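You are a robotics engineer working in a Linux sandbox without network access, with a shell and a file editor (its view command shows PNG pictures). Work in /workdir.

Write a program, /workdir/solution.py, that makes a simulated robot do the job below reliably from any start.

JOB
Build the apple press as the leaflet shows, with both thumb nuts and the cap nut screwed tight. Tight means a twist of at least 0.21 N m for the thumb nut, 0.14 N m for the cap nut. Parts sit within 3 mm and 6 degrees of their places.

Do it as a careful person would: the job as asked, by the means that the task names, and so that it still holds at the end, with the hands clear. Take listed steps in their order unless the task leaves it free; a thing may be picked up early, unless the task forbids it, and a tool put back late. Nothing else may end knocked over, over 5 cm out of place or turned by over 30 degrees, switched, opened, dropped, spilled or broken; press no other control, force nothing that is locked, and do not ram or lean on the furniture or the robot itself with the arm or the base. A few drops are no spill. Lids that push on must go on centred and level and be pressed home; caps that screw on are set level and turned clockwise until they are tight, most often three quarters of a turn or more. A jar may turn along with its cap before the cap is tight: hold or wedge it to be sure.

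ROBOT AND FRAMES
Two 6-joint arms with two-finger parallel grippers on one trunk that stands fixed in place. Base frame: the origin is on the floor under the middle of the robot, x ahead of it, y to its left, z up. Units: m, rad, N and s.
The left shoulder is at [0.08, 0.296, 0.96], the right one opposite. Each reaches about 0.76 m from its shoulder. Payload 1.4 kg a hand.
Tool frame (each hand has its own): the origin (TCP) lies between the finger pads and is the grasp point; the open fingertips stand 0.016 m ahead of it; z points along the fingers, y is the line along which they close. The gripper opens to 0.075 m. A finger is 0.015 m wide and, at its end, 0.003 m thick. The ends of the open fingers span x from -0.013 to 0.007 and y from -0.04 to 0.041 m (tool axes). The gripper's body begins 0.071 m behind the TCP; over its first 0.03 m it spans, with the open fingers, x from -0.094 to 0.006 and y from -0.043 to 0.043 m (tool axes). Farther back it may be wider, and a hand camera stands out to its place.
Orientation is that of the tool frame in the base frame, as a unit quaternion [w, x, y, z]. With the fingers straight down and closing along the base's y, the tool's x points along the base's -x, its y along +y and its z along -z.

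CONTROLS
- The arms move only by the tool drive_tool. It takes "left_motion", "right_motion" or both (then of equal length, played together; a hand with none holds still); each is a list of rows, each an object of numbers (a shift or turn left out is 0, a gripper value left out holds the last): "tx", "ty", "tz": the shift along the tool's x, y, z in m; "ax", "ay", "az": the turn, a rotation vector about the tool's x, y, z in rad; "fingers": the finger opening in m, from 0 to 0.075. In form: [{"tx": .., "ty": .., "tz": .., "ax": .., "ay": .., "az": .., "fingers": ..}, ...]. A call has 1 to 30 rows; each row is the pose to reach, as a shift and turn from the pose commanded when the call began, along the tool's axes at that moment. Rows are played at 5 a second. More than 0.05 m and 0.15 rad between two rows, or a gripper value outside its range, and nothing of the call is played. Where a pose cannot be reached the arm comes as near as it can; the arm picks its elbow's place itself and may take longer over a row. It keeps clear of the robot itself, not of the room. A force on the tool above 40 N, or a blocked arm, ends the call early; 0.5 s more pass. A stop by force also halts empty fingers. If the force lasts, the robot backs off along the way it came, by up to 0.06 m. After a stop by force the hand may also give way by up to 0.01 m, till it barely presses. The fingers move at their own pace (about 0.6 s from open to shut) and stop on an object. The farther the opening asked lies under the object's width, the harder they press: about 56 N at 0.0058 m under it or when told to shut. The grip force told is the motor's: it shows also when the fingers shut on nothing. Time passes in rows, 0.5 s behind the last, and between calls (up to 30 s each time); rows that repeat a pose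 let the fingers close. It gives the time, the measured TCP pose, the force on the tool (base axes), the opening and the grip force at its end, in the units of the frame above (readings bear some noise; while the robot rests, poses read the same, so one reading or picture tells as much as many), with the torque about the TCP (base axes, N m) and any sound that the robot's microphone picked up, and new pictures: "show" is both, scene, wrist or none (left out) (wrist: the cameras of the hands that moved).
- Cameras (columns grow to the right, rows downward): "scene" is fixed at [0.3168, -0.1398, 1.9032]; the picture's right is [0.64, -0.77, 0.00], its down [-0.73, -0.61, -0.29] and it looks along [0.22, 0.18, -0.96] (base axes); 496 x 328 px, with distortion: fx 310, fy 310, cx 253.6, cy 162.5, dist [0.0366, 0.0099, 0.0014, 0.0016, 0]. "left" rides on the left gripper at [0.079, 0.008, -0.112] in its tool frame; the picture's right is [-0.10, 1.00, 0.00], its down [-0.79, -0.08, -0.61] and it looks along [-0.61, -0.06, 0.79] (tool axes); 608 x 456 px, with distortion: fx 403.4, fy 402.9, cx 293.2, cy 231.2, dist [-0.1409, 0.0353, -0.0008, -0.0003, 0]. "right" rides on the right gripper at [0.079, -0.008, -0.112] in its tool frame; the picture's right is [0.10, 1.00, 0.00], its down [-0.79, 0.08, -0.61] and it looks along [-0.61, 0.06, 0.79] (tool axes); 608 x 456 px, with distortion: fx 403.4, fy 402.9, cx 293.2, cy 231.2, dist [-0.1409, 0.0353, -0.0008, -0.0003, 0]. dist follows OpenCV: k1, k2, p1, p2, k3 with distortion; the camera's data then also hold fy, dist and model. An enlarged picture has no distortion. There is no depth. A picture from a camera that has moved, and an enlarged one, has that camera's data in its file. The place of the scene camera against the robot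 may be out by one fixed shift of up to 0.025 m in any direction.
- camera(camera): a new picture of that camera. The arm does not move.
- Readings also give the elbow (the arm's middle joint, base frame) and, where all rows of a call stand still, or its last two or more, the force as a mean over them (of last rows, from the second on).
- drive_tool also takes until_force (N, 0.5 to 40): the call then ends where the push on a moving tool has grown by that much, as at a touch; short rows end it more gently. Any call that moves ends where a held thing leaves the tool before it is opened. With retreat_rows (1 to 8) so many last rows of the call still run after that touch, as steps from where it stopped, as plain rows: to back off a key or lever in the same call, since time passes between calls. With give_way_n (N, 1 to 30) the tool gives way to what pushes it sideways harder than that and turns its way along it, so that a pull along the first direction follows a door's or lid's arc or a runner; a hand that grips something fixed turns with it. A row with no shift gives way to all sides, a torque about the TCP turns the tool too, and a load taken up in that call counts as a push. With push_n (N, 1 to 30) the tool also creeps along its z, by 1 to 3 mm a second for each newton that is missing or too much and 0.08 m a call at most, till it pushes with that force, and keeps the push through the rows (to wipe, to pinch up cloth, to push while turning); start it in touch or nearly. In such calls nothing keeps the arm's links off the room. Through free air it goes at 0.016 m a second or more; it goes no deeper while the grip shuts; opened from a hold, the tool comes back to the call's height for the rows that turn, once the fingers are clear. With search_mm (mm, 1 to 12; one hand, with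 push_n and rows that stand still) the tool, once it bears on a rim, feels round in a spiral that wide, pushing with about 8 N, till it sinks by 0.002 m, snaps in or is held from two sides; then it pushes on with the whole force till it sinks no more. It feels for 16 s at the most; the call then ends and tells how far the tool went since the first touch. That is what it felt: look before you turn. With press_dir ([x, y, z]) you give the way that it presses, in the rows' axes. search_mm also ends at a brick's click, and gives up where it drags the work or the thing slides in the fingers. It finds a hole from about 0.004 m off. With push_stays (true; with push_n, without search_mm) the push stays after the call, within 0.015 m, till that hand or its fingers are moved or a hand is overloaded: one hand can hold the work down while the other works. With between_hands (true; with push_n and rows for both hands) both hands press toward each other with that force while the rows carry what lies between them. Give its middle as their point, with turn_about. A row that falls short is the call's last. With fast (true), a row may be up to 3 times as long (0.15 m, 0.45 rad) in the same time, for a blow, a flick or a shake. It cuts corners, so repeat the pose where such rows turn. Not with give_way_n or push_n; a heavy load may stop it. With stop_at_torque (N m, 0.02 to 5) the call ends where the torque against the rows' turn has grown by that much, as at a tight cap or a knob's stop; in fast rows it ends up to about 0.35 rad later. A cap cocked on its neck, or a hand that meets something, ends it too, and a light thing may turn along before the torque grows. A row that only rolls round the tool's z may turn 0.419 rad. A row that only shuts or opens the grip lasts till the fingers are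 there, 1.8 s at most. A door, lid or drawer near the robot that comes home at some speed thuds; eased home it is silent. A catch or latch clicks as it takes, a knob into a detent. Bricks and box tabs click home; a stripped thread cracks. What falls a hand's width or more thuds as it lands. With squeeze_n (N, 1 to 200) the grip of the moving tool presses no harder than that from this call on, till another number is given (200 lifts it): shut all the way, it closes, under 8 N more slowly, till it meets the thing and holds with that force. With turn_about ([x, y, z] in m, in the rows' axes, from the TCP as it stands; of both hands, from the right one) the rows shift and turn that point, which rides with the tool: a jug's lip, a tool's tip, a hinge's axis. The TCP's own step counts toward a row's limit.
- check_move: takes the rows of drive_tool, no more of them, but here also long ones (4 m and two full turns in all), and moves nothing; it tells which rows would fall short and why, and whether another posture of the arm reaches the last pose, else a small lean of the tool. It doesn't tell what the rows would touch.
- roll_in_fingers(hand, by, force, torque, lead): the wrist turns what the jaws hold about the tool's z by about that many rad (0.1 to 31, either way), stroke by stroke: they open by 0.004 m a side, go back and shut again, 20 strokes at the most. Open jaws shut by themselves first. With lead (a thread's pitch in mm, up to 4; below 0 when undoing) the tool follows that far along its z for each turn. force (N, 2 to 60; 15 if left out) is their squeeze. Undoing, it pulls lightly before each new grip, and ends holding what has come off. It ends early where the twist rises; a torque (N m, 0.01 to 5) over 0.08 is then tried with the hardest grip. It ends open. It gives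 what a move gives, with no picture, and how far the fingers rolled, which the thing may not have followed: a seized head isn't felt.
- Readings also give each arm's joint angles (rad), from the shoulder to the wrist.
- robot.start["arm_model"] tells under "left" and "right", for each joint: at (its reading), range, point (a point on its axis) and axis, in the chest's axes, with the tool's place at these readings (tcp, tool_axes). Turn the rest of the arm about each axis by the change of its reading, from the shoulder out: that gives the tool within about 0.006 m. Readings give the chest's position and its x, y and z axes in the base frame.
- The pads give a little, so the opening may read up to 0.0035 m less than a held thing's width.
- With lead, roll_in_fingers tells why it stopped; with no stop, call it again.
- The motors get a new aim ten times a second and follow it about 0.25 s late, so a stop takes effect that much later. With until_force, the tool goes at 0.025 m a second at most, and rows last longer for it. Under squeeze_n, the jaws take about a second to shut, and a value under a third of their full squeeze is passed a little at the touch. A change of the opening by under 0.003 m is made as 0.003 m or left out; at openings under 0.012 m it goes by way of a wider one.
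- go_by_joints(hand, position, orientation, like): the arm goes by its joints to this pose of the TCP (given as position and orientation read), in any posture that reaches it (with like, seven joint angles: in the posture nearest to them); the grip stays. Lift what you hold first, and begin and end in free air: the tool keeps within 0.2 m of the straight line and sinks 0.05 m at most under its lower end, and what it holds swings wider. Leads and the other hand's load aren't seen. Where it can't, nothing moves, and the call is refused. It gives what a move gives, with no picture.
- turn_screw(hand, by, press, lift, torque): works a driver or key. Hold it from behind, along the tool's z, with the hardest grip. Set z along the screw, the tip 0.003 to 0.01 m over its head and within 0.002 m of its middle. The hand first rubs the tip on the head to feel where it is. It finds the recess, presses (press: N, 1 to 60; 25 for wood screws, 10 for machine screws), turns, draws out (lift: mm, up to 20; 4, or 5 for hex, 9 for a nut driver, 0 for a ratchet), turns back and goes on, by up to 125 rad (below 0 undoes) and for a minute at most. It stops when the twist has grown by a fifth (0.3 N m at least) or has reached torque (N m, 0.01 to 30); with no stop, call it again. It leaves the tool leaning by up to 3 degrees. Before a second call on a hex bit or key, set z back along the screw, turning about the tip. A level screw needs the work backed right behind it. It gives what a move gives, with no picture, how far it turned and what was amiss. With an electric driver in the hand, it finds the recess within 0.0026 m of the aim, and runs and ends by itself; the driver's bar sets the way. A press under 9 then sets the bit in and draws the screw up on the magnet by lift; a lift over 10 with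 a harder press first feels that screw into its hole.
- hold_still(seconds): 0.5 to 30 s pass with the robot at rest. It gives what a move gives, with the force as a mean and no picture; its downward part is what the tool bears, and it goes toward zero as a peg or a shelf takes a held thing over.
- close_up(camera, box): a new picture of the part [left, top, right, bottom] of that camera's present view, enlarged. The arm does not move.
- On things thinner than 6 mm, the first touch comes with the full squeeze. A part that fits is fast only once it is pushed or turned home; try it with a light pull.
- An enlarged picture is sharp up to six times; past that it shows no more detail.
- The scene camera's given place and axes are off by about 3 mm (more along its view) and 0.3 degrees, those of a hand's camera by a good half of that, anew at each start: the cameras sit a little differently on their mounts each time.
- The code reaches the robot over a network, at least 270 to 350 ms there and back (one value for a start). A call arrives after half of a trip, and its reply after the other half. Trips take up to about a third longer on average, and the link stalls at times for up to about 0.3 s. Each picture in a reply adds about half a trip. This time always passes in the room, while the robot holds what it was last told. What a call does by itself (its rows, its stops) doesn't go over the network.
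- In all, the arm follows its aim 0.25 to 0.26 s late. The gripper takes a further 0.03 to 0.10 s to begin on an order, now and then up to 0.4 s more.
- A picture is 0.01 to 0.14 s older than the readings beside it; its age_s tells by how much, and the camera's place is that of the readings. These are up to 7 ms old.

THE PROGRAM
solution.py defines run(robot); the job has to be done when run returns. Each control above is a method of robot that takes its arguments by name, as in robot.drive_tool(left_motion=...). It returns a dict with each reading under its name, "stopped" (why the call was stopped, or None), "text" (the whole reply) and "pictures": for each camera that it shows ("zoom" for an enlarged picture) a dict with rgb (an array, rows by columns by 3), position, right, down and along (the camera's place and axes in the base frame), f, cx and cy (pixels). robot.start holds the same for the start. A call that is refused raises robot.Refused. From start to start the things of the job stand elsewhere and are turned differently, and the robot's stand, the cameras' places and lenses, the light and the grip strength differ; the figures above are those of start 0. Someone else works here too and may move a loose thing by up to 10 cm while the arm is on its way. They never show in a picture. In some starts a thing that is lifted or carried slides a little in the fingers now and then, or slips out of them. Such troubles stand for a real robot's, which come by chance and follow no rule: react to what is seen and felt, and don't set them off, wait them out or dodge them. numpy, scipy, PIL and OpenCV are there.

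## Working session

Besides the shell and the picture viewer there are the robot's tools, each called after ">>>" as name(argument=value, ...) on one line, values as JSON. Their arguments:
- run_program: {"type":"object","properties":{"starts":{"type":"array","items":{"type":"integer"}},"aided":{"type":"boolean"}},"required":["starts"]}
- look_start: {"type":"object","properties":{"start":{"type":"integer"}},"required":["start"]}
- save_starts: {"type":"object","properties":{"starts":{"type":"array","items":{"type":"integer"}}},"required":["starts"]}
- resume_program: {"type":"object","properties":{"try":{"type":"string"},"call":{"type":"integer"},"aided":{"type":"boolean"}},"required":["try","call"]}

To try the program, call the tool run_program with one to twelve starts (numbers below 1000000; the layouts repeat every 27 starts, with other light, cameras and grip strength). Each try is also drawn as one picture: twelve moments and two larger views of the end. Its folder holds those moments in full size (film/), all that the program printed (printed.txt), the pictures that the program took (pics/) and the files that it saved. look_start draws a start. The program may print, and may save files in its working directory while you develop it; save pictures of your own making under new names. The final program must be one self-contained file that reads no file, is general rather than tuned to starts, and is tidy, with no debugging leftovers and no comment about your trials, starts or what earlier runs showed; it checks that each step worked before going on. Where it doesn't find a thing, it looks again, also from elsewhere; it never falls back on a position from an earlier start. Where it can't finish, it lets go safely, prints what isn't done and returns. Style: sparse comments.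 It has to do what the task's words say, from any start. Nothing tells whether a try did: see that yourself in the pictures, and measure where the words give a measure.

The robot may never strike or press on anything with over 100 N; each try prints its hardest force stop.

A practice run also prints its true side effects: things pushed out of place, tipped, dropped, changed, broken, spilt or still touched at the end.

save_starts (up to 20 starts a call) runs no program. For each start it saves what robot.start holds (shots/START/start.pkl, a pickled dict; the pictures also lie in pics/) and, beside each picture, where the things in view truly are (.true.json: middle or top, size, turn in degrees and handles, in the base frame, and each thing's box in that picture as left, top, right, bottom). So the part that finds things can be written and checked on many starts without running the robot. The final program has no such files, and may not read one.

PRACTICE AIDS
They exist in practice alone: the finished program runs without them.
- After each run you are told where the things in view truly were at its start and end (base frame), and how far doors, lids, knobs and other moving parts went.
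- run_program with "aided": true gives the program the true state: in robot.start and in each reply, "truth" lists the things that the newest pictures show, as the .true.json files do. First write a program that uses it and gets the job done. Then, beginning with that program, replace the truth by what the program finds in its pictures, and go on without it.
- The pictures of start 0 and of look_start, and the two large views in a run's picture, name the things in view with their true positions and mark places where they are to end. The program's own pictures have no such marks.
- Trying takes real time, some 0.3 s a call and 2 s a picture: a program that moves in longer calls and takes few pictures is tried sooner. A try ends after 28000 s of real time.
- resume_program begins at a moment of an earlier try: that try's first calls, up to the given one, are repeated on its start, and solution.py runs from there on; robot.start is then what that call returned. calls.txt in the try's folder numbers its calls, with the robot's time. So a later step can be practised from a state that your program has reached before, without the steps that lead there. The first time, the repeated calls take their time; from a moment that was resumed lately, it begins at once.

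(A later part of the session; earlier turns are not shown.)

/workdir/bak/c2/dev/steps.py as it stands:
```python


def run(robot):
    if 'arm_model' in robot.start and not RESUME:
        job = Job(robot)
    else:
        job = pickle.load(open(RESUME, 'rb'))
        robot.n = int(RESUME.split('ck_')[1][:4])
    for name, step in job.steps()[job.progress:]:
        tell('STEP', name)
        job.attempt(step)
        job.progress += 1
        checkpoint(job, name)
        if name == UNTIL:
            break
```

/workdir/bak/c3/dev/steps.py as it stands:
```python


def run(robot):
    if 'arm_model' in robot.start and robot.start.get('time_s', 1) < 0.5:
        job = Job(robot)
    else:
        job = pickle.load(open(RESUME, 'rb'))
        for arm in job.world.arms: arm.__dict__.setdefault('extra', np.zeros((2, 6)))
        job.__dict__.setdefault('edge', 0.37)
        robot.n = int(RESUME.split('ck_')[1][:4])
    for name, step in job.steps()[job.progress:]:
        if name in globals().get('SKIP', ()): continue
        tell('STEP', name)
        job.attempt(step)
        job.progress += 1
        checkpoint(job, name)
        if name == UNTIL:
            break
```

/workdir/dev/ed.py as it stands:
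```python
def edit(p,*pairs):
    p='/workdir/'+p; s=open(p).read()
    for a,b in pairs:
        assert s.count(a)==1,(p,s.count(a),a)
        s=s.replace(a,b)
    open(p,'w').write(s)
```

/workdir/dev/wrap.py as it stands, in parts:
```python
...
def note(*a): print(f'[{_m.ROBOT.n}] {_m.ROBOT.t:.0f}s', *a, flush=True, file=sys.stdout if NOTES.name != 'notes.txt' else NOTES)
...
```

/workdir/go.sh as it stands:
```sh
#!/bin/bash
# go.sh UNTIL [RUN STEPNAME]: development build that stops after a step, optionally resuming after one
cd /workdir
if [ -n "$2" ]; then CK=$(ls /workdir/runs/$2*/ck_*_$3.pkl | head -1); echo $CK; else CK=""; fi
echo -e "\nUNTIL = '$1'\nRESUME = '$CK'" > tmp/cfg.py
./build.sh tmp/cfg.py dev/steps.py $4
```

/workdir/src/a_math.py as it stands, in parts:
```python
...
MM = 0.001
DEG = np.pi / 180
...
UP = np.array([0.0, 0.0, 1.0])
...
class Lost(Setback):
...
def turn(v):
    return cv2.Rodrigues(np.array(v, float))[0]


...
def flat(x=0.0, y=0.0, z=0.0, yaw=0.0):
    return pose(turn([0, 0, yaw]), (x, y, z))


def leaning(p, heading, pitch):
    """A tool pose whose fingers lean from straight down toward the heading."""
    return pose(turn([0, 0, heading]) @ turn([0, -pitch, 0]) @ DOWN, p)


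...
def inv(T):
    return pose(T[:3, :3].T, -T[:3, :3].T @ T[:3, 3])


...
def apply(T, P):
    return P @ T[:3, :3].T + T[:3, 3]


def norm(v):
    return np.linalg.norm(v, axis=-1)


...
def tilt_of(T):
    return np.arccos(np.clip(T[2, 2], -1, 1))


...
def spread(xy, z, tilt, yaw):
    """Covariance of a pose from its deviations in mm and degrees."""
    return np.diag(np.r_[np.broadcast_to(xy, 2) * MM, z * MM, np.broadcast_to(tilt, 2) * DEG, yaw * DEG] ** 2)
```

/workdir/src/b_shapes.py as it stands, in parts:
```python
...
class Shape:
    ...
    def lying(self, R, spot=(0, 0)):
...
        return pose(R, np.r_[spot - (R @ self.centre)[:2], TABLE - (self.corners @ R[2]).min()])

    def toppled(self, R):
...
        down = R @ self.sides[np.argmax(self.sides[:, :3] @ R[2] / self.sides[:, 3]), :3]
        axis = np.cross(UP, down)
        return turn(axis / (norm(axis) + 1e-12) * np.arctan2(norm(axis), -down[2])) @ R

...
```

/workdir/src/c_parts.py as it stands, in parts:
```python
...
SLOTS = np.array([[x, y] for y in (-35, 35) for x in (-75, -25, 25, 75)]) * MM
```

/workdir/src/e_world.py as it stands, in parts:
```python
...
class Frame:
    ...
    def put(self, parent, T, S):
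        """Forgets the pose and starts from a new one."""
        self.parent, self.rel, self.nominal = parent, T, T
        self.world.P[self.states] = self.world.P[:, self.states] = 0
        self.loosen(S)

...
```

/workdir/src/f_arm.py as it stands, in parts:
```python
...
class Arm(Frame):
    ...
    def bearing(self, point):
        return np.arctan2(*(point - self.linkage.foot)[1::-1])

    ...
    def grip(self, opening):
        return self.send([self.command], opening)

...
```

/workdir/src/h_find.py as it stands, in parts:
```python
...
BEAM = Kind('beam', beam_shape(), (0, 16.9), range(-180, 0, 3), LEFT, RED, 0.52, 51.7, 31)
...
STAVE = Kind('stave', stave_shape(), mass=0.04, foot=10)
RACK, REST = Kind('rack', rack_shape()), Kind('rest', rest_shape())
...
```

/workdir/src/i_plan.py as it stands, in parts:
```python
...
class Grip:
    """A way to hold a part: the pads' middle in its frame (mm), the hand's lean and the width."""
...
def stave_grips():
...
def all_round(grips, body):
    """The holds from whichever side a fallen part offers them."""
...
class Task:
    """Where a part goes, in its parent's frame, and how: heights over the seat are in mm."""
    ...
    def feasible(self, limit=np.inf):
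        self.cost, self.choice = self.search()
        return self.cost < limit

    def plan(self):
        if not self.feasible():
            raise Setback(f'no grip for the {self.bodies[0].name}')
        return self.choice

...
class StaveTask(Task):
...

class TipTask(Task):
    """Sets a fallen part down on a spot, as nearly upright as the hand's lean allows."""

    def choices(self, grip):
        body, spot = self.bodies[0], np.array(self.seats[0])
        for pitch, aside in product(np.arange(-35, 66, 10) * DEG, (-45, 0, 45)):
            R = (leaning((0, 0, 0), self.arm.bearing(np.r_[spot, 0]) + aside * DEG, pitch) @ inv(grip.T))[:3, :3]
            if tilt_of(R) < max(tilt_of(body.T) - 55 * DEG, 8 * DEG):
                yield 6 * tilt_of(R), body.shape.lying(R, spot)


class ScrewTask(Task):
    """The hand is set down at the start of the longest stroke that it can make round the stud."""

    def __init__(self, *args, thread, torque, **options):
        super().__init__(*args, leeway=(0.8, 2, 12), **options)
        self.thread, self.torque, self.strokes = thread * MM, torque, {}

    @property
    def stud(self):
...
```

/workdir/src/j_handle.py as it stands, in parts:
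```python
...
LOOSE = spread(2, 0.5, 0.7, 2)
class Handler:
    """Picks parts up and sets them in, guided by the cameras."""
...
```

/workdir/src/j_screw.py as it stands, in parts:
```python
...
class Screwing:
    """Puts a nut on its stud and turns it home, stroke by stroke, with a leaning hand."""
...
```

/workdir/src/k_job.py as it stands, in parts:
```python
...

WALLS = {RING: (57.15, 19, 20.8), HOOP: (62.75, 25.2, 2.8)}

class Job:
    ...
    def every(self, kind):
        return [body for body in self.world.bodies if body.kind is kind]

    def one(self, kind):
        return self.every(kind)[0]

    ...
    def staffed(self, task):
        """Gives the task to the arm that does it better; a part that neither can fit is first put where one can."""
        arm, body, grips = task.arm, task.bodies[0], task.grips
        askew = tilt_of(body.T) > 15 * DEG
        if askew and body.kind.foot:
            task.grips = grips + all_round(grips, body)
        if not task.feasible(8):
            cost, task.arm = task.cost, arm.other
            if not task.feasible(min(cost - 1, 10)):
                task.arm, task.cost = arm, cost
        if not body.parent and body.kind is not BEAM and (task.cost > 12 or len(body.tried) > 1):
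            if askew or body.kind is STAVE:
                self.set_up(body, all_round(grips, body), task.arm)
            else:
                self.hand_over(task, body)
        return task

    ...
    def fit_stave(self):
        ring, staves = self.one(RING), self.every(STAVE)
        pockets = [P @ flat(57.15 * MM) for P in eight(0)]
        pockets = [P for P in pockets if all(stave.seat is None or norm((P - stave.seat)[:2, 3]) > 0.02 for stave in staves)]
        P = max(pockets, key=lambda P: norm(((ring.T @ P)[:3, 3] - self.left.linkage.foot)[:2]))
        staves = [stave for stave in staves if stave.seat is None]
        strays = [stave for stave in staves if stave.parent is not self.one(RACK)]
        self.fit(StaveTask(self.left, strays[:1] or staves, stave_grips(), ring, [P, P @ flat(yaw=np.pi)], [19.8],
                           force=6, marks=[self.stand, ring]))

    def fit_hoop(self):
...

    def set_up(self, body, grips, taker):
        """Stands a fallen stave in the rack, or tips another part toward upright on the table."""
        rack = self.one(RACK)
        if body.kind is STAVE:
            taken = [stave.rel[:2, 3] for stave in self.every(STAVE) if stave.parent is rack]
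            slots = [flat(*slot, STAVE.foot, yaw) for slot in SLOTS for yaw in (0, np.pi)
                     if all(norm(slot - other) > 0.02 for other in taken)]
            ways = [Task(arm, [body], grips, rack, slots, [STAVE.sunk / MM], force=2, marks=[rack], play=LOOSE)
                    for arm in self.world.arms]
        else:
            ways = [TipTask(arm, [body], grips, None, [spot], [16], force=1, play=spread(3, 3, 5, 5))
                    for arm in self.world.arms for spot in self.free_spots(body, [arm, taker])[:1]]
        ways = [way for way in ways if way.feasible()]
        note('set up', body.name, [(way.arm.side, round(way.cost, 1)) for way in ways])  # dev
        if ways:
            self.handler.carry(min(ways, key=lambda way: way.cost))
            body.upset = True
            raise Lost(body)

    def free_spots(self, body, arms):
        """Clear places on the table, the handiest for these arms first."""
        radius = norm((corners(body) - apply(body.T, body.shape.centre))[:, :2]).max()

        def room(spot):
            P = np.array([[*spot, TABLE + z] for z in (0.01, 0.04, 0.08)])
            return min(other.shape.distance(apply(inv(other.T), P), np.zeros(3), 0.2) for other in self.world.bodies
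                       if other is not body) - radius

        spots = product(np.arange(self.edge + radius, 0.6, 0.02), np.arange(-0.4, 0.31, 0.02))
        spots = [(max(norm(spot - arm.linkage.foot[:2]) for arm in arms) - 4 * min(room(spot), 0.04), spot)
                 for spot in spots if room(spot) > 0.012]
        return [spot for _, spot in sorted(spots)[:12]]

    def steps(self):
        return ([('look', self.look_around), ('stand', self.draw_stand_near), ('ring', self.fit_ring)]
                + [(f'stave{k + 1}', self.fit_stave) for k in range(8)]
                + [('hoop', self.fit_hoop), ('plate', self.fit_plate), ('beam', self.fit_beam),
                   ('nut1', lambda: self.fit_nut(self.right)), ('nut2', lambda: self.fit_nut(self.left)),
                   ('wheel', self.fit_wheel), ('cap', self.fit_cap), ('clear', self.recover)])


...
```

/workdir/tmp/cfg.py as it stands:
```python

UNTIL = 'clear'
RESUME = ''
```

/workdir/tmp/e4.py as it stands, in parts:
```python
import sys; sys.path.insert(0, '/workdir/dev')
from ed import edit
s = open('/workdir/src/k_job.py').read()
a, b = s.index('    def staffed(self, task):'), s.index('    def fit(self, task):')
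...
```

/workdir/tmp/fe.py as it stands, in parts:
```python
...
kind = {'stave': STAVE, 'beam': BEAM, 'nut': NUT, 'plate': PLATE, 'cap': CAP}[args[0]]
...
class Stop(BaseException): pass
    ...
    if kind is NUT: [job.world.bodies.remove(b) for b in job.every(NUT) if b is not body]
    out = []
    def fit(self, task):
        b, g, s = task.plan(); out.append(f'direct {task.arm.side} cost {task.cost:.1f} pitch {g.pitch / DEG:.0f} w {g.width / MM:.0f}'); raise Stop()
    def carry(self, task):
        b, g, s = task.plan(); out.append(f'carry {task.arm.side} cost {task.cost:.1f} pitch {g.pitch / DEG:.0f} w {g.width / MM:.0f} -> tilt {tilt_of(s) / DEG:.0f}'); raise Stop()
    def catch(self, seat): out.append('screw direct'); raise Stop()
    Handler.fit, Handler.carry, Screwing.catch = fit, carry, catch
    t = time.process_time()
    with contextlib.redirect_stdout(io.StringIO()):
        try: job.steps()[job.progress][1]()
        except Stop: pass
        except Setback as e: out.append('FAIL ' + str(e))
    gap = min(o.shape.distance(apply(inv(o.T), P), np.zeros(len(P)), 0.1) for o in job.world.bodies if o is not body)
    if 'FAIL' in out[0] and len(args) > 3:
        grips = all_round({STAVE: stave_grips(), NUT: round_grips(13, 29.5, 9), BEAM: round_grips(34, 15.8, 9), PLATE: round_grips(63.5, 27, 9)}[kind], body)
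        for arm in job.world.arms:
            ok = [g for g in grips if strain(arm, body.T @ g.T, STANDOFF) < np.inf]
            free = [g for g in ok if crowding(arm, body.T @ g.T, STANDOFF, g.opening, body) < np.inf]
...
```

```bash
cd /workdir; cat > tmp/e5.py <<'E'
import sys; sys.path.insert(0, '/workdir/dev')
from ed import edit
s = open('/workdir/src/i_plan.py').read()
a, b = s.index('class TipTask(Task):'), s.index('class ScrewTask(Task):')
s = s[:a] + '''class TipTask(Task):
    """Lays a fallen part on one of some spots: upright if it can stand, and else across the arm's way."""

    def choices(self, grip):
        body = self.bodies[0]
        attitudes = [(leaning((0, 0, 0), 0, pitch * DEG) @ inv(grip.T))[:3, :3] for pitch in range(-35, 51, 5)]
        attitudes = sorted(((abs(tilt_of(R) - np.pi / 2 * bool(body.kind.foot)), R) for R in attitudes), key=lambda a: a[0])
        for (miss, R), spot, aside in product(attitudes[:3:2], self.seats, np.array([-80, -45, 0, 45, 80]) * DEG):
            seat = body.shape.lying(turn((self.arm.bearing(np.r_[spot, 0]) + aside) * UP) @ R, spot)
            yield 6 * miss + 2.5 * np.cos(aside) * np.sin(tilt_of(R)), seat


''' + s[b:]
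open('/workdir/src/i_plan.py', 'w').write(s)
s = open('/workdir/src/k_job.py').read()
a, b = s.index('    def set_up(self, body, grips, taker):'), s.index('    def free_spots(self, body, arms):')
s = s[:a] + '''    def set_up(self, body, grips):
        """Stands a fallen stave in the rack if it can, or tips a part toward upright on a free spot."""
        rack, arms, ways = self.one(RACK), self.world.arms, []
        if body.kind is STAVE:
            taken = [stave.rel[:2, 3] for stave in self.every(STAVE) if stave.parent is rack]
            slots = [flat(*slot, STAVE.foot, yaw) for slot in SLOTS for yaw in (0, np.pi)
                     if all(norm(slot - other) > 0.02 for other in taken)]
            ways = [Task(arm, [body], all_round(grips, body), rack, slots, [STAVE.sunk / MM], force=2, marks=[rack],
                         play=LOOSE) for arm in arms]
            grips = [Grip((0, 0, z), k * np.pi / 2, 0, (34.8, 14)[k % 2], 5) for k in range(4) for z in (12, 35, 60, 85)]
        if not any([way.feasible() for way in ways]):
            ways = [TipTask(arm, [body], all_round(grips, body), None, self.free_spots(body, [arm], 0.09)[:9:4], [16],
                            force=1, play=spread(3, 3, 5, 5)) for arm in arms]
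        ways = [way for way in ways if way.feasible()]
        note('set up', body.name, [(way.arm.side, round(way.cost, 1)) for way in ways])  # dev
        if ways:
            self.handler.carry(min(ways, key=lambda way: way.cost))
            body.upset = True
            raise Lost(body)

''' + s[b:]
open('/workdir/src/k_job.py', 'w').write(s)
edit('src/k_job.py',
("""        if not body.parent and body.kind is not BEAM and (task.cost > 12 or len(body.tried) > 1):
            if askew or body.kind is STAVE:
                self.set_up(body, all_round(grips, body), task.arm)
            else:
""", """        if not body.parent and (task.cost > 12 or len(body.tried) > 1):
            if askew or body.kind is STAVE:
                self.set_up(body, grips)
            elif body.kind is not BEAM:
"""),
("def free_spots(self, body, arms):", "def free_spots(self, body, arms, ample=0.04):"),
("4 * min(room(spot), 0.04)", "4 * min(room(spot), ample)"),
("""        P = max(pockets, key=lambda P: norm(((ring.T @ P)[:3, 3] - self.left.linkage.foot)[:2]))
""", """        pockets.sort(key=lambda P: -norm(((ring.T @ P)[:3, 3] - self.left.linkage.foot)[:2]))
"""),
("""        self.fit(StaveTask(self.left, strays[:1] or staves, stave_grips(), ring, [P, P @ flat(yaw=np.pi)], [19.8],
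                           force=6, marks=[self.stand, ring]))
""", """        fallen = any(tilt_of(stave.T) > ASKEW for stave in strays)
        seats = [P @ flat(yaw=yaw) for P in pockets[:8 if fallen else 1] for yaw in (0, np.pi)]
        self.fit(StaveTask(self.left, strays[:1] or staves, stave_grips(), ring, seats, [19.8], force=6,
                           marks=[self.stand, ring]))
"""),
("askew = tilt_of(body.T) > 15 * DEG", "askew = tilt_of(body.T) > ASKEW"),
("WALLS = {", "ASKEW = 15 * DEG\nWALLS = {"))
E
python tmp/e5.py; ./go.sh clear; python - <<'E'
s = open('/workdir/tmp/fe.py').read()
a, b = s.index('    out = []'), s.index("    gap = min(")
s = s[:a] + '''    out = []
    def fit(self, task):
        b, g, s = task.plan(); out.append(f'direct {task.arm.side} c{task.cost:.0f} g{g.pitch / DEG:.0f} w{g.width / MM:.0f}'); raise Stop()
    def carry(self, task):
        b, g, s = task.plan(); out.append(f'{"rack" if task.parent else "carry"} {task.arm.side} c{task.cost:.0f} g{g.pitch / DEG:.0f} w{g.width / MM:.0f} {s[:2, 3].round(2)} t{tilt_of(s) / DEG:.0f};')
        if task.parent: raise Stop()
        b.put(None, b.shape.lying(b.shape.toppled(s[:3, :3]), apply(s, b.shape.centre)[:2]), spread(1, 1, 1, 1)); raise Lost(b)
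    def catch(self, seat): out.append('screw'); raise Stop()
    Handler.fit, Handler.carry, Screwing.catch = fit, carry, catch
    t = time.process_time()
    with contextlib.redirect_stdout(io.StringIO()):
        for k in range(5):
            try: job.steps()[job.progress][1]()
            except Stop: break
            except Lost: pass
            except Setback as e: out.append('FAIL ' + str(e)); break
''' + s[b:]
open('/workdir/tmp/fe.py', 'w').write(s)
E
cd tmp/w1; (timeout 400 python ../fe.py stave 34 0 v > ../fe1.txt 2>&1 &) ; timeout 400 python ../fe.py nut 10 0 v | sed 's/top dir//; s/start//'; cat ../fe1.txt | sed 's/top dir//; s/start//'
```

```text
039_61 beam gap 51 [ 0.46 -0.17] tilt 180  7 up 2 carry right c21 g168 w30 [ 0.39 -0.19] t118; screw 44s
038_44 beam gap 97 [ 0.51 -0.24] tilt 90  61 up 1 carry right c8 g85 w30 [ 0.43 -0.26] t35; screw 7s
039_67 beam gap 24 [ 0.5  -0.15] tilt 90  -145 up 1 carry right c4 g-42 w30 [ 0.42 -0.24] t8; screw 7s
039_68 beam gap 12 [ 0.62 -0.05] tilt 55  162 up 0 FAIL no grip for the thumb nut | left 180 12 0 [] | right 180 15 0 [] 14s
039_77 beam gap 96 [ 0.58 -0.24] tilt 180  -13 up 2 carry right c21 g168 w30 [ 0.43 -0.23] t118; screw 27s
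039_68 beam gap 100 [ 0.55 -0.25] tilt 90  73 up 0 carry right c9 g92 w30 [ 0.46 -0.24] t43; screw 8s
038_49 beam gap 6 [ 0.58 -0.06] tilt 180  11 up 2 FAIL no grip for the thumb nut | left 1008 59 0 [] | right 1008 162 0 [] 22s
038_41 beam gap 58 [ 0.51 -0.2 ] tilt 90  66 up 1 carry right c11 g115 w30 [ 0.43 -0.21] t65; screw 8s
038_42 beam gap 28 [ 0.59 -0.13] tilt 55  -36 up 0 FAIL no grip for the thumb nut | left 180 7 0 [] | right 180 30 0 [] 8s
039_68 beam gap 8 [ 0.4  -0.07] tilt 180  -76 up 2 carry right c22 g168 w30 [ 0.44 -0.23] t118; screw 63s
039_61 stave6 gap 15 [0.41 0.11] tilt 90  8 up 0 FAIL no grip for the stave | left 180 60 12 [115, 123, 130, 138] | right 180 30 12 [115, 123, 130, 138] 7s
038_44 stave6 gap 21 [0.64 0.11] tilt 90  -167 up 0 FAIL no grip for the stave | left 180 30 0 [] | right 180 6 0 [] 5s
038_50 stave2 gap 48 [0.71 0.31] tilt 90  -134 up 0 direct left c7 g-50 w35 2s
039_68 ring gap 3 [0.42 0.14] tilt 90  100 up 0 FAIL no grip for the stave | left 180 123 0 [] | right 180 16 0 [] 8s
039_69 stave3 gap 9 [0.43 0.38] tilt 90  -127 up 1 direct left c8 g-35 w7 1s
039_68 ring gap 30 [0.38 0.22] tilt 90  -76 up 0 direct left c5 g70 w35 3s
038_42 stave7 gap 4 [0.41 0.15] tilt 90  -12 up 0 carry left c5 g85 w35 [0.56 0.24] t90; carry left c5 g100 w35 [0.56 0.24] t90; carry left c5 g100 w35 [0.56 0.24] t90; carry left c5 g100 w35 [0.56 0.24] t90; carry left c5 g100 w35 [0.56 0.24] t90; 78s
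038_39 stave1 gap 11 [0.63 0.07] tilt 90  34 up 0 FAIL no grip for the stave | left 180 6 0 [] | right 180 0 0 [] 5s
039_74 stave6 gap 6 [ 0.51 -0.18] tilt 90  47 up 1 FAIL no grip for the stave | left 270 0 0 [] | right 270 72 0 [] 5s
039_61 stave1 gap 4 [0.58 0.14] tilt 106  -90 up 0 FAIL no grip for the stave | left 186 69 2 [138, 145] | right 186 0 0 [] 4s
038_51 stave7 gap 8 [0.44 0.12] tilt 90  -7 up 1 carry right c4 g115 w14 [ 0.56 -0.24] t90; carry right c4 g115 w14 [ 0.56 -0.24] t90; carry right c4 g115 w14 [ 0.56 -0.24] t90; carry right c4 g115 w14 [ 0.56 -0.24] t90; carry right c4 g115 w14 [ 0.56 -0.24] t90; 53s
039_74 stave4 gap 40 [0.41 0.41] tilt 90  113 up 1 direct left c2 g55 w14 2s
038_39 stave5 gap 7 [0.57 0.13] tilt 90  134 up 1 carry left c4 g-65 w14 [0.62 0.11] t90; direct left c3 g-50 w14 7s
038_46 stave5 gap 22 [0.38 0.14] tilt 90  -44 up 1 direct left c3 g85 w14 1s
038_52 stave3 gap 13 [0.41 0.1 ] tilt 90  -96 up 1 direct left c3 g85 w14 3s
039_70 stave5 gap 5 [0.64 0.05] tilt 90  40 up 1 FAIL no grip for the stave | left 270 0 0 [] | right 270 6 0 [] 4s
```

```bash
cd /workdir; ls; wc -l src/*; cat go.sh build.sh; ls runs | tail -20
```

```text
bak
build.sh
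dev
go.sh
pics
runs
shots
solution.py
src
start0
tmp
   120 src/a_math.py
   172 src/b_shapes.py
   152 src/c_parts.py
   198 src/d_vision.py
   122 src/e_world.py
   460 src/f_arm.py
    98 src/g_see.py
   286 src/h_find.py
   288 src/i_plan.py
   346 src/j_handle.py
   136 src/j_screw.py
   306 src/k_job.py
    12 src/l_run.py
  2696 total
#!/bin/bash
# go.sh UNTIL [RUN STEPNAME]: development build that stops after a step, optionally resuming after one
cd /workdir
if [ -n "$2" ]; then CK=$(ls /workdir/runs/$2*/ck_*_$3.pkl | head -1); echo $CK; else CK=""; fi
echo -e "\nUNTIL = '$1'\nRESUME = '$CK'" > tmp/cfg.py
./build.sh tmp/cfg.py dev/steps.py $4
#!/bin/bash
# build.sh [extra files]: development build; build.sh final: the program alone
cd /workdir
if [ "$1" = final ]; then cat src/*.py | grep -v '# dev$' > solution.py; else (echo "__name__='sol'"; cat src/*.py "$@" dev/wrap.py) > solution.py; fi
python -c "import ast;ast.parse(open('/workdir/solution.py').read())"
038_start44
038_start45
038_start46
038_start48
038_start49
038_start50
038_start51
038_start52
039_start54
039_start55
039_start57
039_start61
039_start67
039_start68
039_start69
039_start70
039_start72
039_start74
039_start76
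039_start77
```

```bash
cd /workdir; cat src/a_math.py src/b_shapes.py src/c_parts.py
```

```text
"""Builds the apple press.

Every part is measured by fitting an edge model to the pictures. One Kalman filter
holds the poses of the parts together with the calibration of the arms and cameras.
"""
from contextlib import suppress
from copy import copy
from itertools import product

import cv2
import numpy as np
from scipy.linalg import block_diag
from scipy.spatial import ConvexHull
from scipy.spatial.distance import cdist

MM = 0.001
DEG = np.pi / 180
TABLE = 0.74
UP = np.array([0.0, 0.0, 1.0])
DOWN = np.diag([-1.0, 1.0, -1.0])


class Setback(Exception):
    """A step did not work out and may be tried again."""


class Lost(Setback):
    def __init__(self, body):
        super().__init__(f'the {body.name} is not where it was')
        self.body = body


# ---------------------------------------------------------------- geometry

def turn(v):
    return cv2.Rodrigues(np.array(v, float))[0]


def unturn(R):
    return cv2.Rodrigues(np.ascontiguousarray(R))[0].ravel()


def pose(R=np.eye(3), p=(0, 0, 0)):
    T = np.eye(4)
    T[:3, :3], T[:3, 3] = R, p
    return T


def flat(x=0.0, y=0.0, z=0.0, yaw=0.0):
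    return pose(turn([0, 0, yaw]), (x, y, z))


def leaning(p, heading, pitch):
    """A tool pose whose fingers lean from straight down toward the heading."""
    return pose(turn([0, 0, heading]) @ turn([0, -pitch, 0]) @ DOWN, p)


def moved(T, by):
    return pose(T[:3, :3], T[:3, 3] + by)


def inv(T):
    return pose(T[:3, :3].T, -T[:3, :3].T @ T[:3, 3])


def exp(x):
    return pose(turn(x[3:]), x[:3])


def log(T):
    return np.r_[T[:3, 3], unturn(T[:3, :3])]


def between(A, B, t):
    R = turn(t * unturn(B[:3, :3] @ A[:3, :3].T)) @ A[:3, :3]
    return pose(R, A[:3, 3] + t * (B[:3, 3] - A[:3, 3]))


def adjoint(T):
    R, A = T[:3, :3], np.zeros((6, 6))
    A[:3, :3] = A[3:, 3:] = R
    A[:3, 3:] = np.cross(T[:3, 3], R.T).T
    return A


def apply(T, P):
    return P @ T[:3, :3].T + T[:3, 3]


def norm(v):
    return np.linalg.norm(v, axis=-1)


def yaw_of(T):
    return np.arctan2(T[1, 0], T[0, 0])


def tilt_of(T):
    return np.arccos(np.clip(T[2, 2], -1, 1))


def wrap(a, period=2 * np.pi):
    return (a + period / 2) % period - period / 2


def from_quaternion(q):
    w, v = q[0], np.array(q[1:], float)
    return turn(2 * np.arctan2(norm(v), w) * v / max(norm(v), 1e-12))


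def to_quaternion(R):
    v = unturn(R)
    return [float(c) for c in np.r_[np.cos(norm(v) / 2), v * np.sinc(norm(v) / (2 * np.pi)) / 2]]


def spread(xy, z, tilt, yaw):
    """Covariance of a pose from its deviations in mm and degrees."""
    return np.diag(np.r_[np.broadcast_to(xy, 2) * MM, z * MM, np.broadcast_to(tilt, 2) * DEG, yaw * DEG] ** 2)


# ---------------------------------------------------------------- shapes

def ngon(r, n=12, x=0.0, y=0.0, phase=0.0):
    a = phase + np.arange(n) * 2 * np.pi / n
    return np.c_[x + r * np.cos(a), y + r * np.sin(a)]


def octagon(half):
    return ngon(half / np.cos(np.pi / 8), 8, phase=np.pi / 8)


def rect(hx, hy, x=0.0, y=0.0):
    return np.array([[x + hx, y + hy], [x - hx, y + hy], [x - hx, y - hy], [x + hx, y - hy]], float)


def level(outline, z):
    return np.c_[outline, np.full(len(outline), z)]


def turned(outline, a):
    return outline @ turn([0, 0, a])[:2, :2].T


class Shape:
    """The edges and convex solids of a thing, given in mm and kept in m."""

    def __init__(self):
        self.lines, self.circles, self.cones, self.tori, self.hulls = [], [], [], [], []

    def edge(self, a, b):
        self.lines.append(np.array([a, b], float) * MM)

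    def loop(self, outline, z):
        P = level(outline, z)
        for a, b in zip(P, np.roll(P, -1, 0)):
            self.edge(a, b)

    def circle(self, r, z, x=0.0, y=0.0):
        self.circles.append(np.array([x, y, z, r]) * MM)

    def solid(self, *corners):
        self.hulls.append(np.vstack(corners) * MM)

    def prism(self, outline, z0, z1, top=None, ends=(0, 1), ribs=True):
        top = outline if top is None else top
        self.solid(level(outline, z0), level(top, z1))
        for end in ends:
            self.loop((outline, top)[end], (z0, z1)[end])
        if ribs:
            for a, b in zip(level(outline, z0), level(top, z1)):
                self.edge(a, b)

    def cylinder(self, r, z0, z1, x=0.0, y=0.0, ends=(0, 1), solid=True):
        self.cones.append(np.array([x, y, z0, z1, r]) * MM)
        if solid:
            self.solid(level(ngon(r, 16, x, y), z0), level(ngon(r, 16, x, y), z1))
        for end in ends:
            self.circle(r, (z0, z1)[end], x, y)

    def tube(self, outer, inner, z0, z1, skip=()):
        for k in range(len(outer)):
            if k not in skip:
                piece = np.array([outer[k - 1], outer[k], inner[k], inner[k - 1]])
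                self.solid(level(piece, z0), level(piece, z1))

    def done(self):
        self.lines = np.array(self.lines).reshape(-1, 2, 3)
        self.circles = np.array(self.circles).reshape(-1, 4)
        hulls = [ConvexHull(H) for H in self.hulls]
        faces = [np.unique(np.round(H.equations, 7), axis=0) for H in hulls]
        self.faces = np.array([np.resize(F, (max(map(len, faces)), 4)) for F in faces])
        self.low = np.array([H.min(0) for H in self.hulls])
        self.high = np.array([H.max(0) for H in self.hulls])
        self.corners = np.vstack(self.hulls)
        self.centre = (self.low.min(0) + self.high.max(0)) / 2
        self.radius = norm(self.corners - self.centre).max()
        self.sides = ConvexHull(self.corners - self.centre).equations
        self._triangles = np.vstack([H.points[H.simplices] for H in hulls])
        self._skins = {}
        return self

    def skin(self, step):
        """Points spread over the surface."""
        if step not in self._skins:
            points = []
            for a, b, c in self._triangles:
                n = int(max(norm(b - a), norm(c - a), norm(c - b)) / (0.7 * step)) + 1
                i, j = np.triu_indices(n + 1)
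                points.append(a + np.outer(i, b - a) / n + np.outer(j - i, c - a) / n)
            P = np.vstack([self.corners] + points)
            keep = np.unique(np.round(P / step).astype(int) @ [1, 1 << 10, 1 << 20], return_index=True)[1]
            self._skins[step] = np.vstack([np.unique(self.corners, axis=0), P[keep[keep >= len(self.corners)]]])
        return self._skins[step]

    def doubt(self, T, S):
        """A covariance about the middle, turned from the room's axes to those of the pose."""
        A = adjoint(pose(T[:3, :3].T, self.centre))
        return A @ S @ A.T

    def lying(self, R, spot=(0, 0)):
        """The pose in which it touches the table, with its middle over a spot."""
        return pose(R, np.r_[spot - (R @ self.centre)[:2], TABLE - (self.corners @ R[2]).min()])

    def toppled(self, R):
        """The attitude that it takes on the side below its middle."""
        down = R @ self.sides[np.argmax(self.sides[:, :3] @ R[2] / self.sides[:, 3]), :3]
        axis = np.cross(UP, down)
        return turn(axis / (norm(axis) + 1e-12) * np.arctan2(norm(axis), -down[2])) @ R

    def outline(self, eye, step):
        """Points and directions along every edge and silhouette, and the edge that each is on."""
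        lines = [self.lines]
        for x, y, z0, z1, r in self.cones:
            d = np.hypot(eye[0] - x, eye[1] - y)
            if d > r:
                for side in (-1, 1):
                    a = np.arctan2(eye[1] - y, eye[0] - x) + side * np.arccos(r / d)
                    lines.append([[[x + r * np.cos(a), y + r * np.sin(a), z] for z in (z0, z1)]])
        lines = np.vstack(lines)
        along = lines[:, 1] - lines[:, 0]
        i, t = self._divide(norm(along), step)
        P, D, E = [lines[i, 0] + t[:, None] * along[i]], [along[i] / norm(along[i])[:, None]], [i]
        i, t = self._divide(2 * np.pi * self.circles[:, 3], step)
        out = np.c_[np.cos(2 * np.pi * t), np.sin(2 * np.pi * t), 0 * t]
        P.append(self.circles[i, :3] + self.circles[i, 3:] * out)
        D.append(np.cross(UP, out))
        E.append(len(lines) + i)
        for R, r, z in self.tori:
            out = level(ngon(1, int(2 * np.pi * R / step) + 1), 0)
            core = R * out + z * UP
            across, height = ((eye - core) * out).sum(1), eye[2] - z
            for side in (-1, 1):
                b = np.arctan2(height, across) + side * np.arccos(np.minimum(r / np.hypot(height, across), 1))
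                P.append(core + r * (np.cos(b)[:, None] * out + np.sin(b)[:, None] * UP))
                D.append(np.cross(UP, out))
                E.append(np.full(len(out), len(lines) + len(self.circles) + len(E)))
        return np.vstack(P), np.vstack(D), np.concatenate(E)

    @staticmethod
    def _divide(lengths, step):
        n = (lengths / step + 0.7).astype(int)
        i = np.repeat(np.arange(len(n)), n)
        return i, (np.arange(len(i)) - (np.cumsum(n) - n)[i] + 0.5) / n[i]

    def hides(self, P, eye, grow=-0.3 * MM):
        """Which of the points lie behind this shape, seen from the eye."""
        V = eye - P
        C = (self.low + self.high) / 2 - eye
        nearest = np.clip(-(V @ C.T) / (V * V).sum(1)[:, None], 0, 1)
        gap = (C * C).sum(1) + 2 * nearest * (V @ C.T) + nearest ** 2 * (V * V).sum(1)[:, None]
        i, k = np.nonzero(gap < (norm(self.high - self.low) / 2 + abs(grow)) ** 2)
        F = self.faces[k]
        a = np.einsum('nfc,nc->nf', F[..., :3], P[i]) + F[..., 3] - grow
        b = np.einsum('nfc,nc->nf', F[..., :3], V[i])
        b[np.abs(b) < 1e-9] = 1e-9
        enter = np.where(b < 0, -a / b, 0).max(1, initial=0)
        leave = np.where(b > 0, -a / b, 1).min(1, initial=1)
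        hidden = np.zeros(len(P), bool)
        hidden[i[enter < leave]] = True
        return hidden

    def distance(self, P, radii, cap):
        """The least distance of the spheres from this shape, up to the cap."""
        near = norm(np.maximum(np.maximum(self.low.min(0) - P, P - self.high.max(0)), 0)) < cap + radii
        P, radii = P[near], radii[near]
        box = norm(np.maximum(np.maximum(self.low - P[:, None], P[:, None] - self.high), 0))
        i, k = np.nonzero(box < cap + radii[:, None])
        F = self.faces[k]
        d = (np.einsum('nfc,nc->nf', F[..., :3], P[i]) + F[..., 3]).max(1, initial=-1)
        return (np.where(d > 0, np.maximum(d, box[i, k]), d) - radii[i]).min(initial=cap)


def stand_shape(floor=39.8, rim=53.5, under=33.1, R=83.7, boss=45.4, boss_z=57.3, top=42.9, top_z=61.2, post=98.5,
                post_r=7.95, shoulder=185, stud=4.8, tip=212, spout=111.5, ear_x=113.2, ear_z=47.6):
    s = Shape()
    s.cylinder(R, under, rim, solid=False)
    s.solid(level(ngon(R, 16), under), level(ngon(R, 16), floor))
    s.tube(ngon(R, 24), ngon(R - 2.7, 24), floor, rim, skip=(18, 19))
    s.prism(octagon(boss), floor, boss_z)
    s.prism(octagon(boss), boss_z, top_z, octagon(top), ends=(1,), ribs=False)
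    for r, n in ((0, 1), (10.5, 6), (21, 12), (31.5, 18)):
        for x, y in ngon(r, n):
            s.circle(1.85, top_z, x, y)
    for side in (-1, 1):
        s.cylinder(post_r, ear_z, shoulder, side * post, ends=(1,))
        s.cylinder(stud, shoulder, tip - 1.5, side * post, ends=())
        s.circle(stud - 1.2, tip, side * post)
        s.prism(rect((ear_x - R) / 2, 15.5, side * (ear_x + R) / 2), 33.6, ear_z)
    s.prism(rect(13, (spout - R) / 2, 0, -(spout + R) / 2), under, 47, ends=(0,))
    for k in range(4):
        leg = np.array([[80, -8.4, 31], [116, -8.4, 4], [116, 8.4, 4], [80, 8.4, 31]])
        leg = apply(flat(yaw=(k + 0.5) * np.pi / 2), leg)
        for i in range(3):
            s.edge(leg[i], leg[i + 1])
        s.solid(leg, leg - [0, 0, 4])
    return s.done()


def ring_shape(out=67.55, inn=46.75, h=19.8, wall=2.7, pw=18.2):
    s = Shape()
    s.tube(octagon(out), octagon(inn), 0, h)
    for half in (out, inn):
        s.loop(octagon(half), 0)
        s.loop(octagon(half), h)
    for k in range(8):
        s.loop(turned(rect((out - inn) / 2 - wall, pw, (out + inn) / 2), k * np.pi / 4), h)
    return s.done()


def stave_shape(t=6.9, w=17.45, sh=94.5, tt=3.5, ch=106.3, ct=1.3, cw=15.3, h=110, z0=0.0, c=1.0):
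    s = Shape()
    s.prism(rect(t, w), z0 + c, sh, ends=(1,))
    s.loop(rect(t - c, w - c), z0)
    s.prism(rect(tt, w), sh, ch, ends=(1,))
    s.prism(rect(tt, w), ch, h, rect(ct, cw), ends=(1,), ribs=False)
    return s.done()


def hoop_shape(out=64.15, inn=61.35, h=25.7):
    s = Shape()
    s.tube(octagon(out), octagon(inn), 0, h)
    for half in (out, inn):
        s.loop(octagon(half), 0)
        s.loop(octagon(half), h)
    return s.done()


def plate_shape(R=47.45, z0=2, z1=14.1, stem=13, collar=13.6, z2=59.3, z3=68, face=12.6, top=68.9):
    s = Shape()
    s.cylinder(R, z0, z1)
    s.solid(level(ngon(R - z0), 0), level(ngon(R - z0), z1 + 0.9))
    s.cylinder(stem, z1 + 0.9, z2, ends=())
    s.cylinder(collar, z2, z3, ends=(0,))
    s.circle(face, top)
    return s.done()


def beam_shape(L=115.1, w=15, h=16.9, hole=98.5, hr=5.8, hub=20.1, hub0=-0.7, hub1=19.3, sr=7.9, s0=-36, s1=49.5,
               sq=5, sq1=61, st=4, top=71.2):
    s = Shape()
    s.prism(rect(L, w), 0, h)
    for side in (-1, 1):
        s.circle(hr, h, side * hole)
    s.cylinder(hub, hub0, hub1)
    s.cylinder(sr, s0, s1, ends=())
    s.prism(rect(sq, sq), s1, sq1, ends=(1,))
    s.cylinder(st, sq1, top - 1, ends=())
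    s.circle(st - 1.2, top)
    return s.done()


def wheel_shape(R=48.9, r=5.85, z=6.8, hub=16, face=14.5, h=14, sq=5.55):
    s = Shape()
    s.tori.append((R * MM, r * MM, z * MM))
    s.tube(ngon(R + 0.75 * r, 16), ngon(R - 0.65 * r, 16), z - 0.65 * r, z + 0.65 * r)
    s.cylinder(hub, 1, h - 1.4)
    s.circle(face, h)
    s.loop(rect(sq, sq), h)
    for k in range(4):
        base, top = (turned(rect((R - r - hub) / 2 - 1, w, (R - r + hub) / 2), k * np.pi / 2) for w in (3.5, 2.7))
        for spoke, height in ((base, 4.1), (top, 9.95)):
            s.edge(*level(spoke[:2], height))
            s.edge(*level(spoke[2:], height))
        s.solid(level(base, 4.1), level(base, 8.3), level(top, 9.95))
    return s.done()


def nut_shape(neck=10.8, R=14.75, z0=5.5, z1=16, top=14.1, h=17, hole=5.3):
    s = Shape()
    s.cylinder(neck, 0, z0, ends=(0,))
    s.cylinder(R, z0, z1, ends=(0,))
    s.circle(top, h)
    s.circle(hole, 0)
    s.circle(hole, h)
    return s.done()


def cap_shape(neck=10, R=13.45, z0=6.1, z1=16.2, r2=12.5, z2=17.2, r3=10, z3=20.2):
    s = Shape()
    s.cylinder(neck, 0, z0, ends=(0,))
    s.cylinder(R, z0, z1)
    s.circle(r2, z2)
    s.circle(r3, z3)
    s.solid(level(ngon(11), z1), level(ngon(r3 - 0.5), z3 - 0.3), level(ngon(4), 22.5))
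    return s.done()


def rack_shape(L=99.5, w=63, h=10, ox=13.3, oy=23.6, ix=8.8, iy=19.3, top=26.3):
    s = Shape()
    s.prism(rect(L, w), 0, h)
    for x, y in SLOTS / MM:
        s.prism(rect(ox, oy, x, y), h, top, ends=(1,), ribs=False)
        s.loop(rect(ix, iy, x, y), top)
    return s.done()


def rest_shape(L=79.5, w=27, h=12, x=66.2, cx=7.8, cy=23.3, top=57.5):
    s = Shape()
    s.prism(rect(L, w), 0, h)
    for side in (-1, 1):
        s.prism(rect(cx, cy, side * x), h, top)
    return s.done()


def hand_shape(opening):
    s = Shape()
    for side in (-1, 1):
        def finger(*P):
            return (np.array(P, float) + [0, opening / 2, 0]) * [1, side, 1]
        tip, heel, tip_back = (7.4, -0.8, 11.4), (-4.4, -0.8, 11.4), (7.4, 2.1, 11.4)
        knee, root, root_back = (8.2, 6.3, -15.4), (8.6, 1.6, -48), (8.6, 19.6, -48)
        for a, b in ((tip, root), (tip_back, knee), (knee, root_back), (heel, (-39.9, 1, -27)), (tip, heel)):
            s.edge(*finger(a, b))
        waist = (knee, (8.2, 1, -15.4), (-29, 0, -15.4), (-29, 4.3, -15.4))
        s.solid(finger(tip, heel, tip_back, (-4.4, 2.1, 11.4), (1.5, 0, 15.5), (-2, 0, 15.5), *waist))
        s.solid(finger(root, root_back, (-60, 1, -48), (-60, 19.6, -48), *waist))
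        s.solid(finger(*level(rect(51.5, 10.5, -42.5, 10.5), -48), *level(rect(51.5, 13, -42.5, 13), -66)))
    s.solid(level(rect(51, 45, -43), -58), level(rect(51, 45, -43), -85))
    return s.done()


SLOTS = np.array([[x, y] for y in (-35, 35) for x in (-75, -25, 25, 75)]) * MM
```

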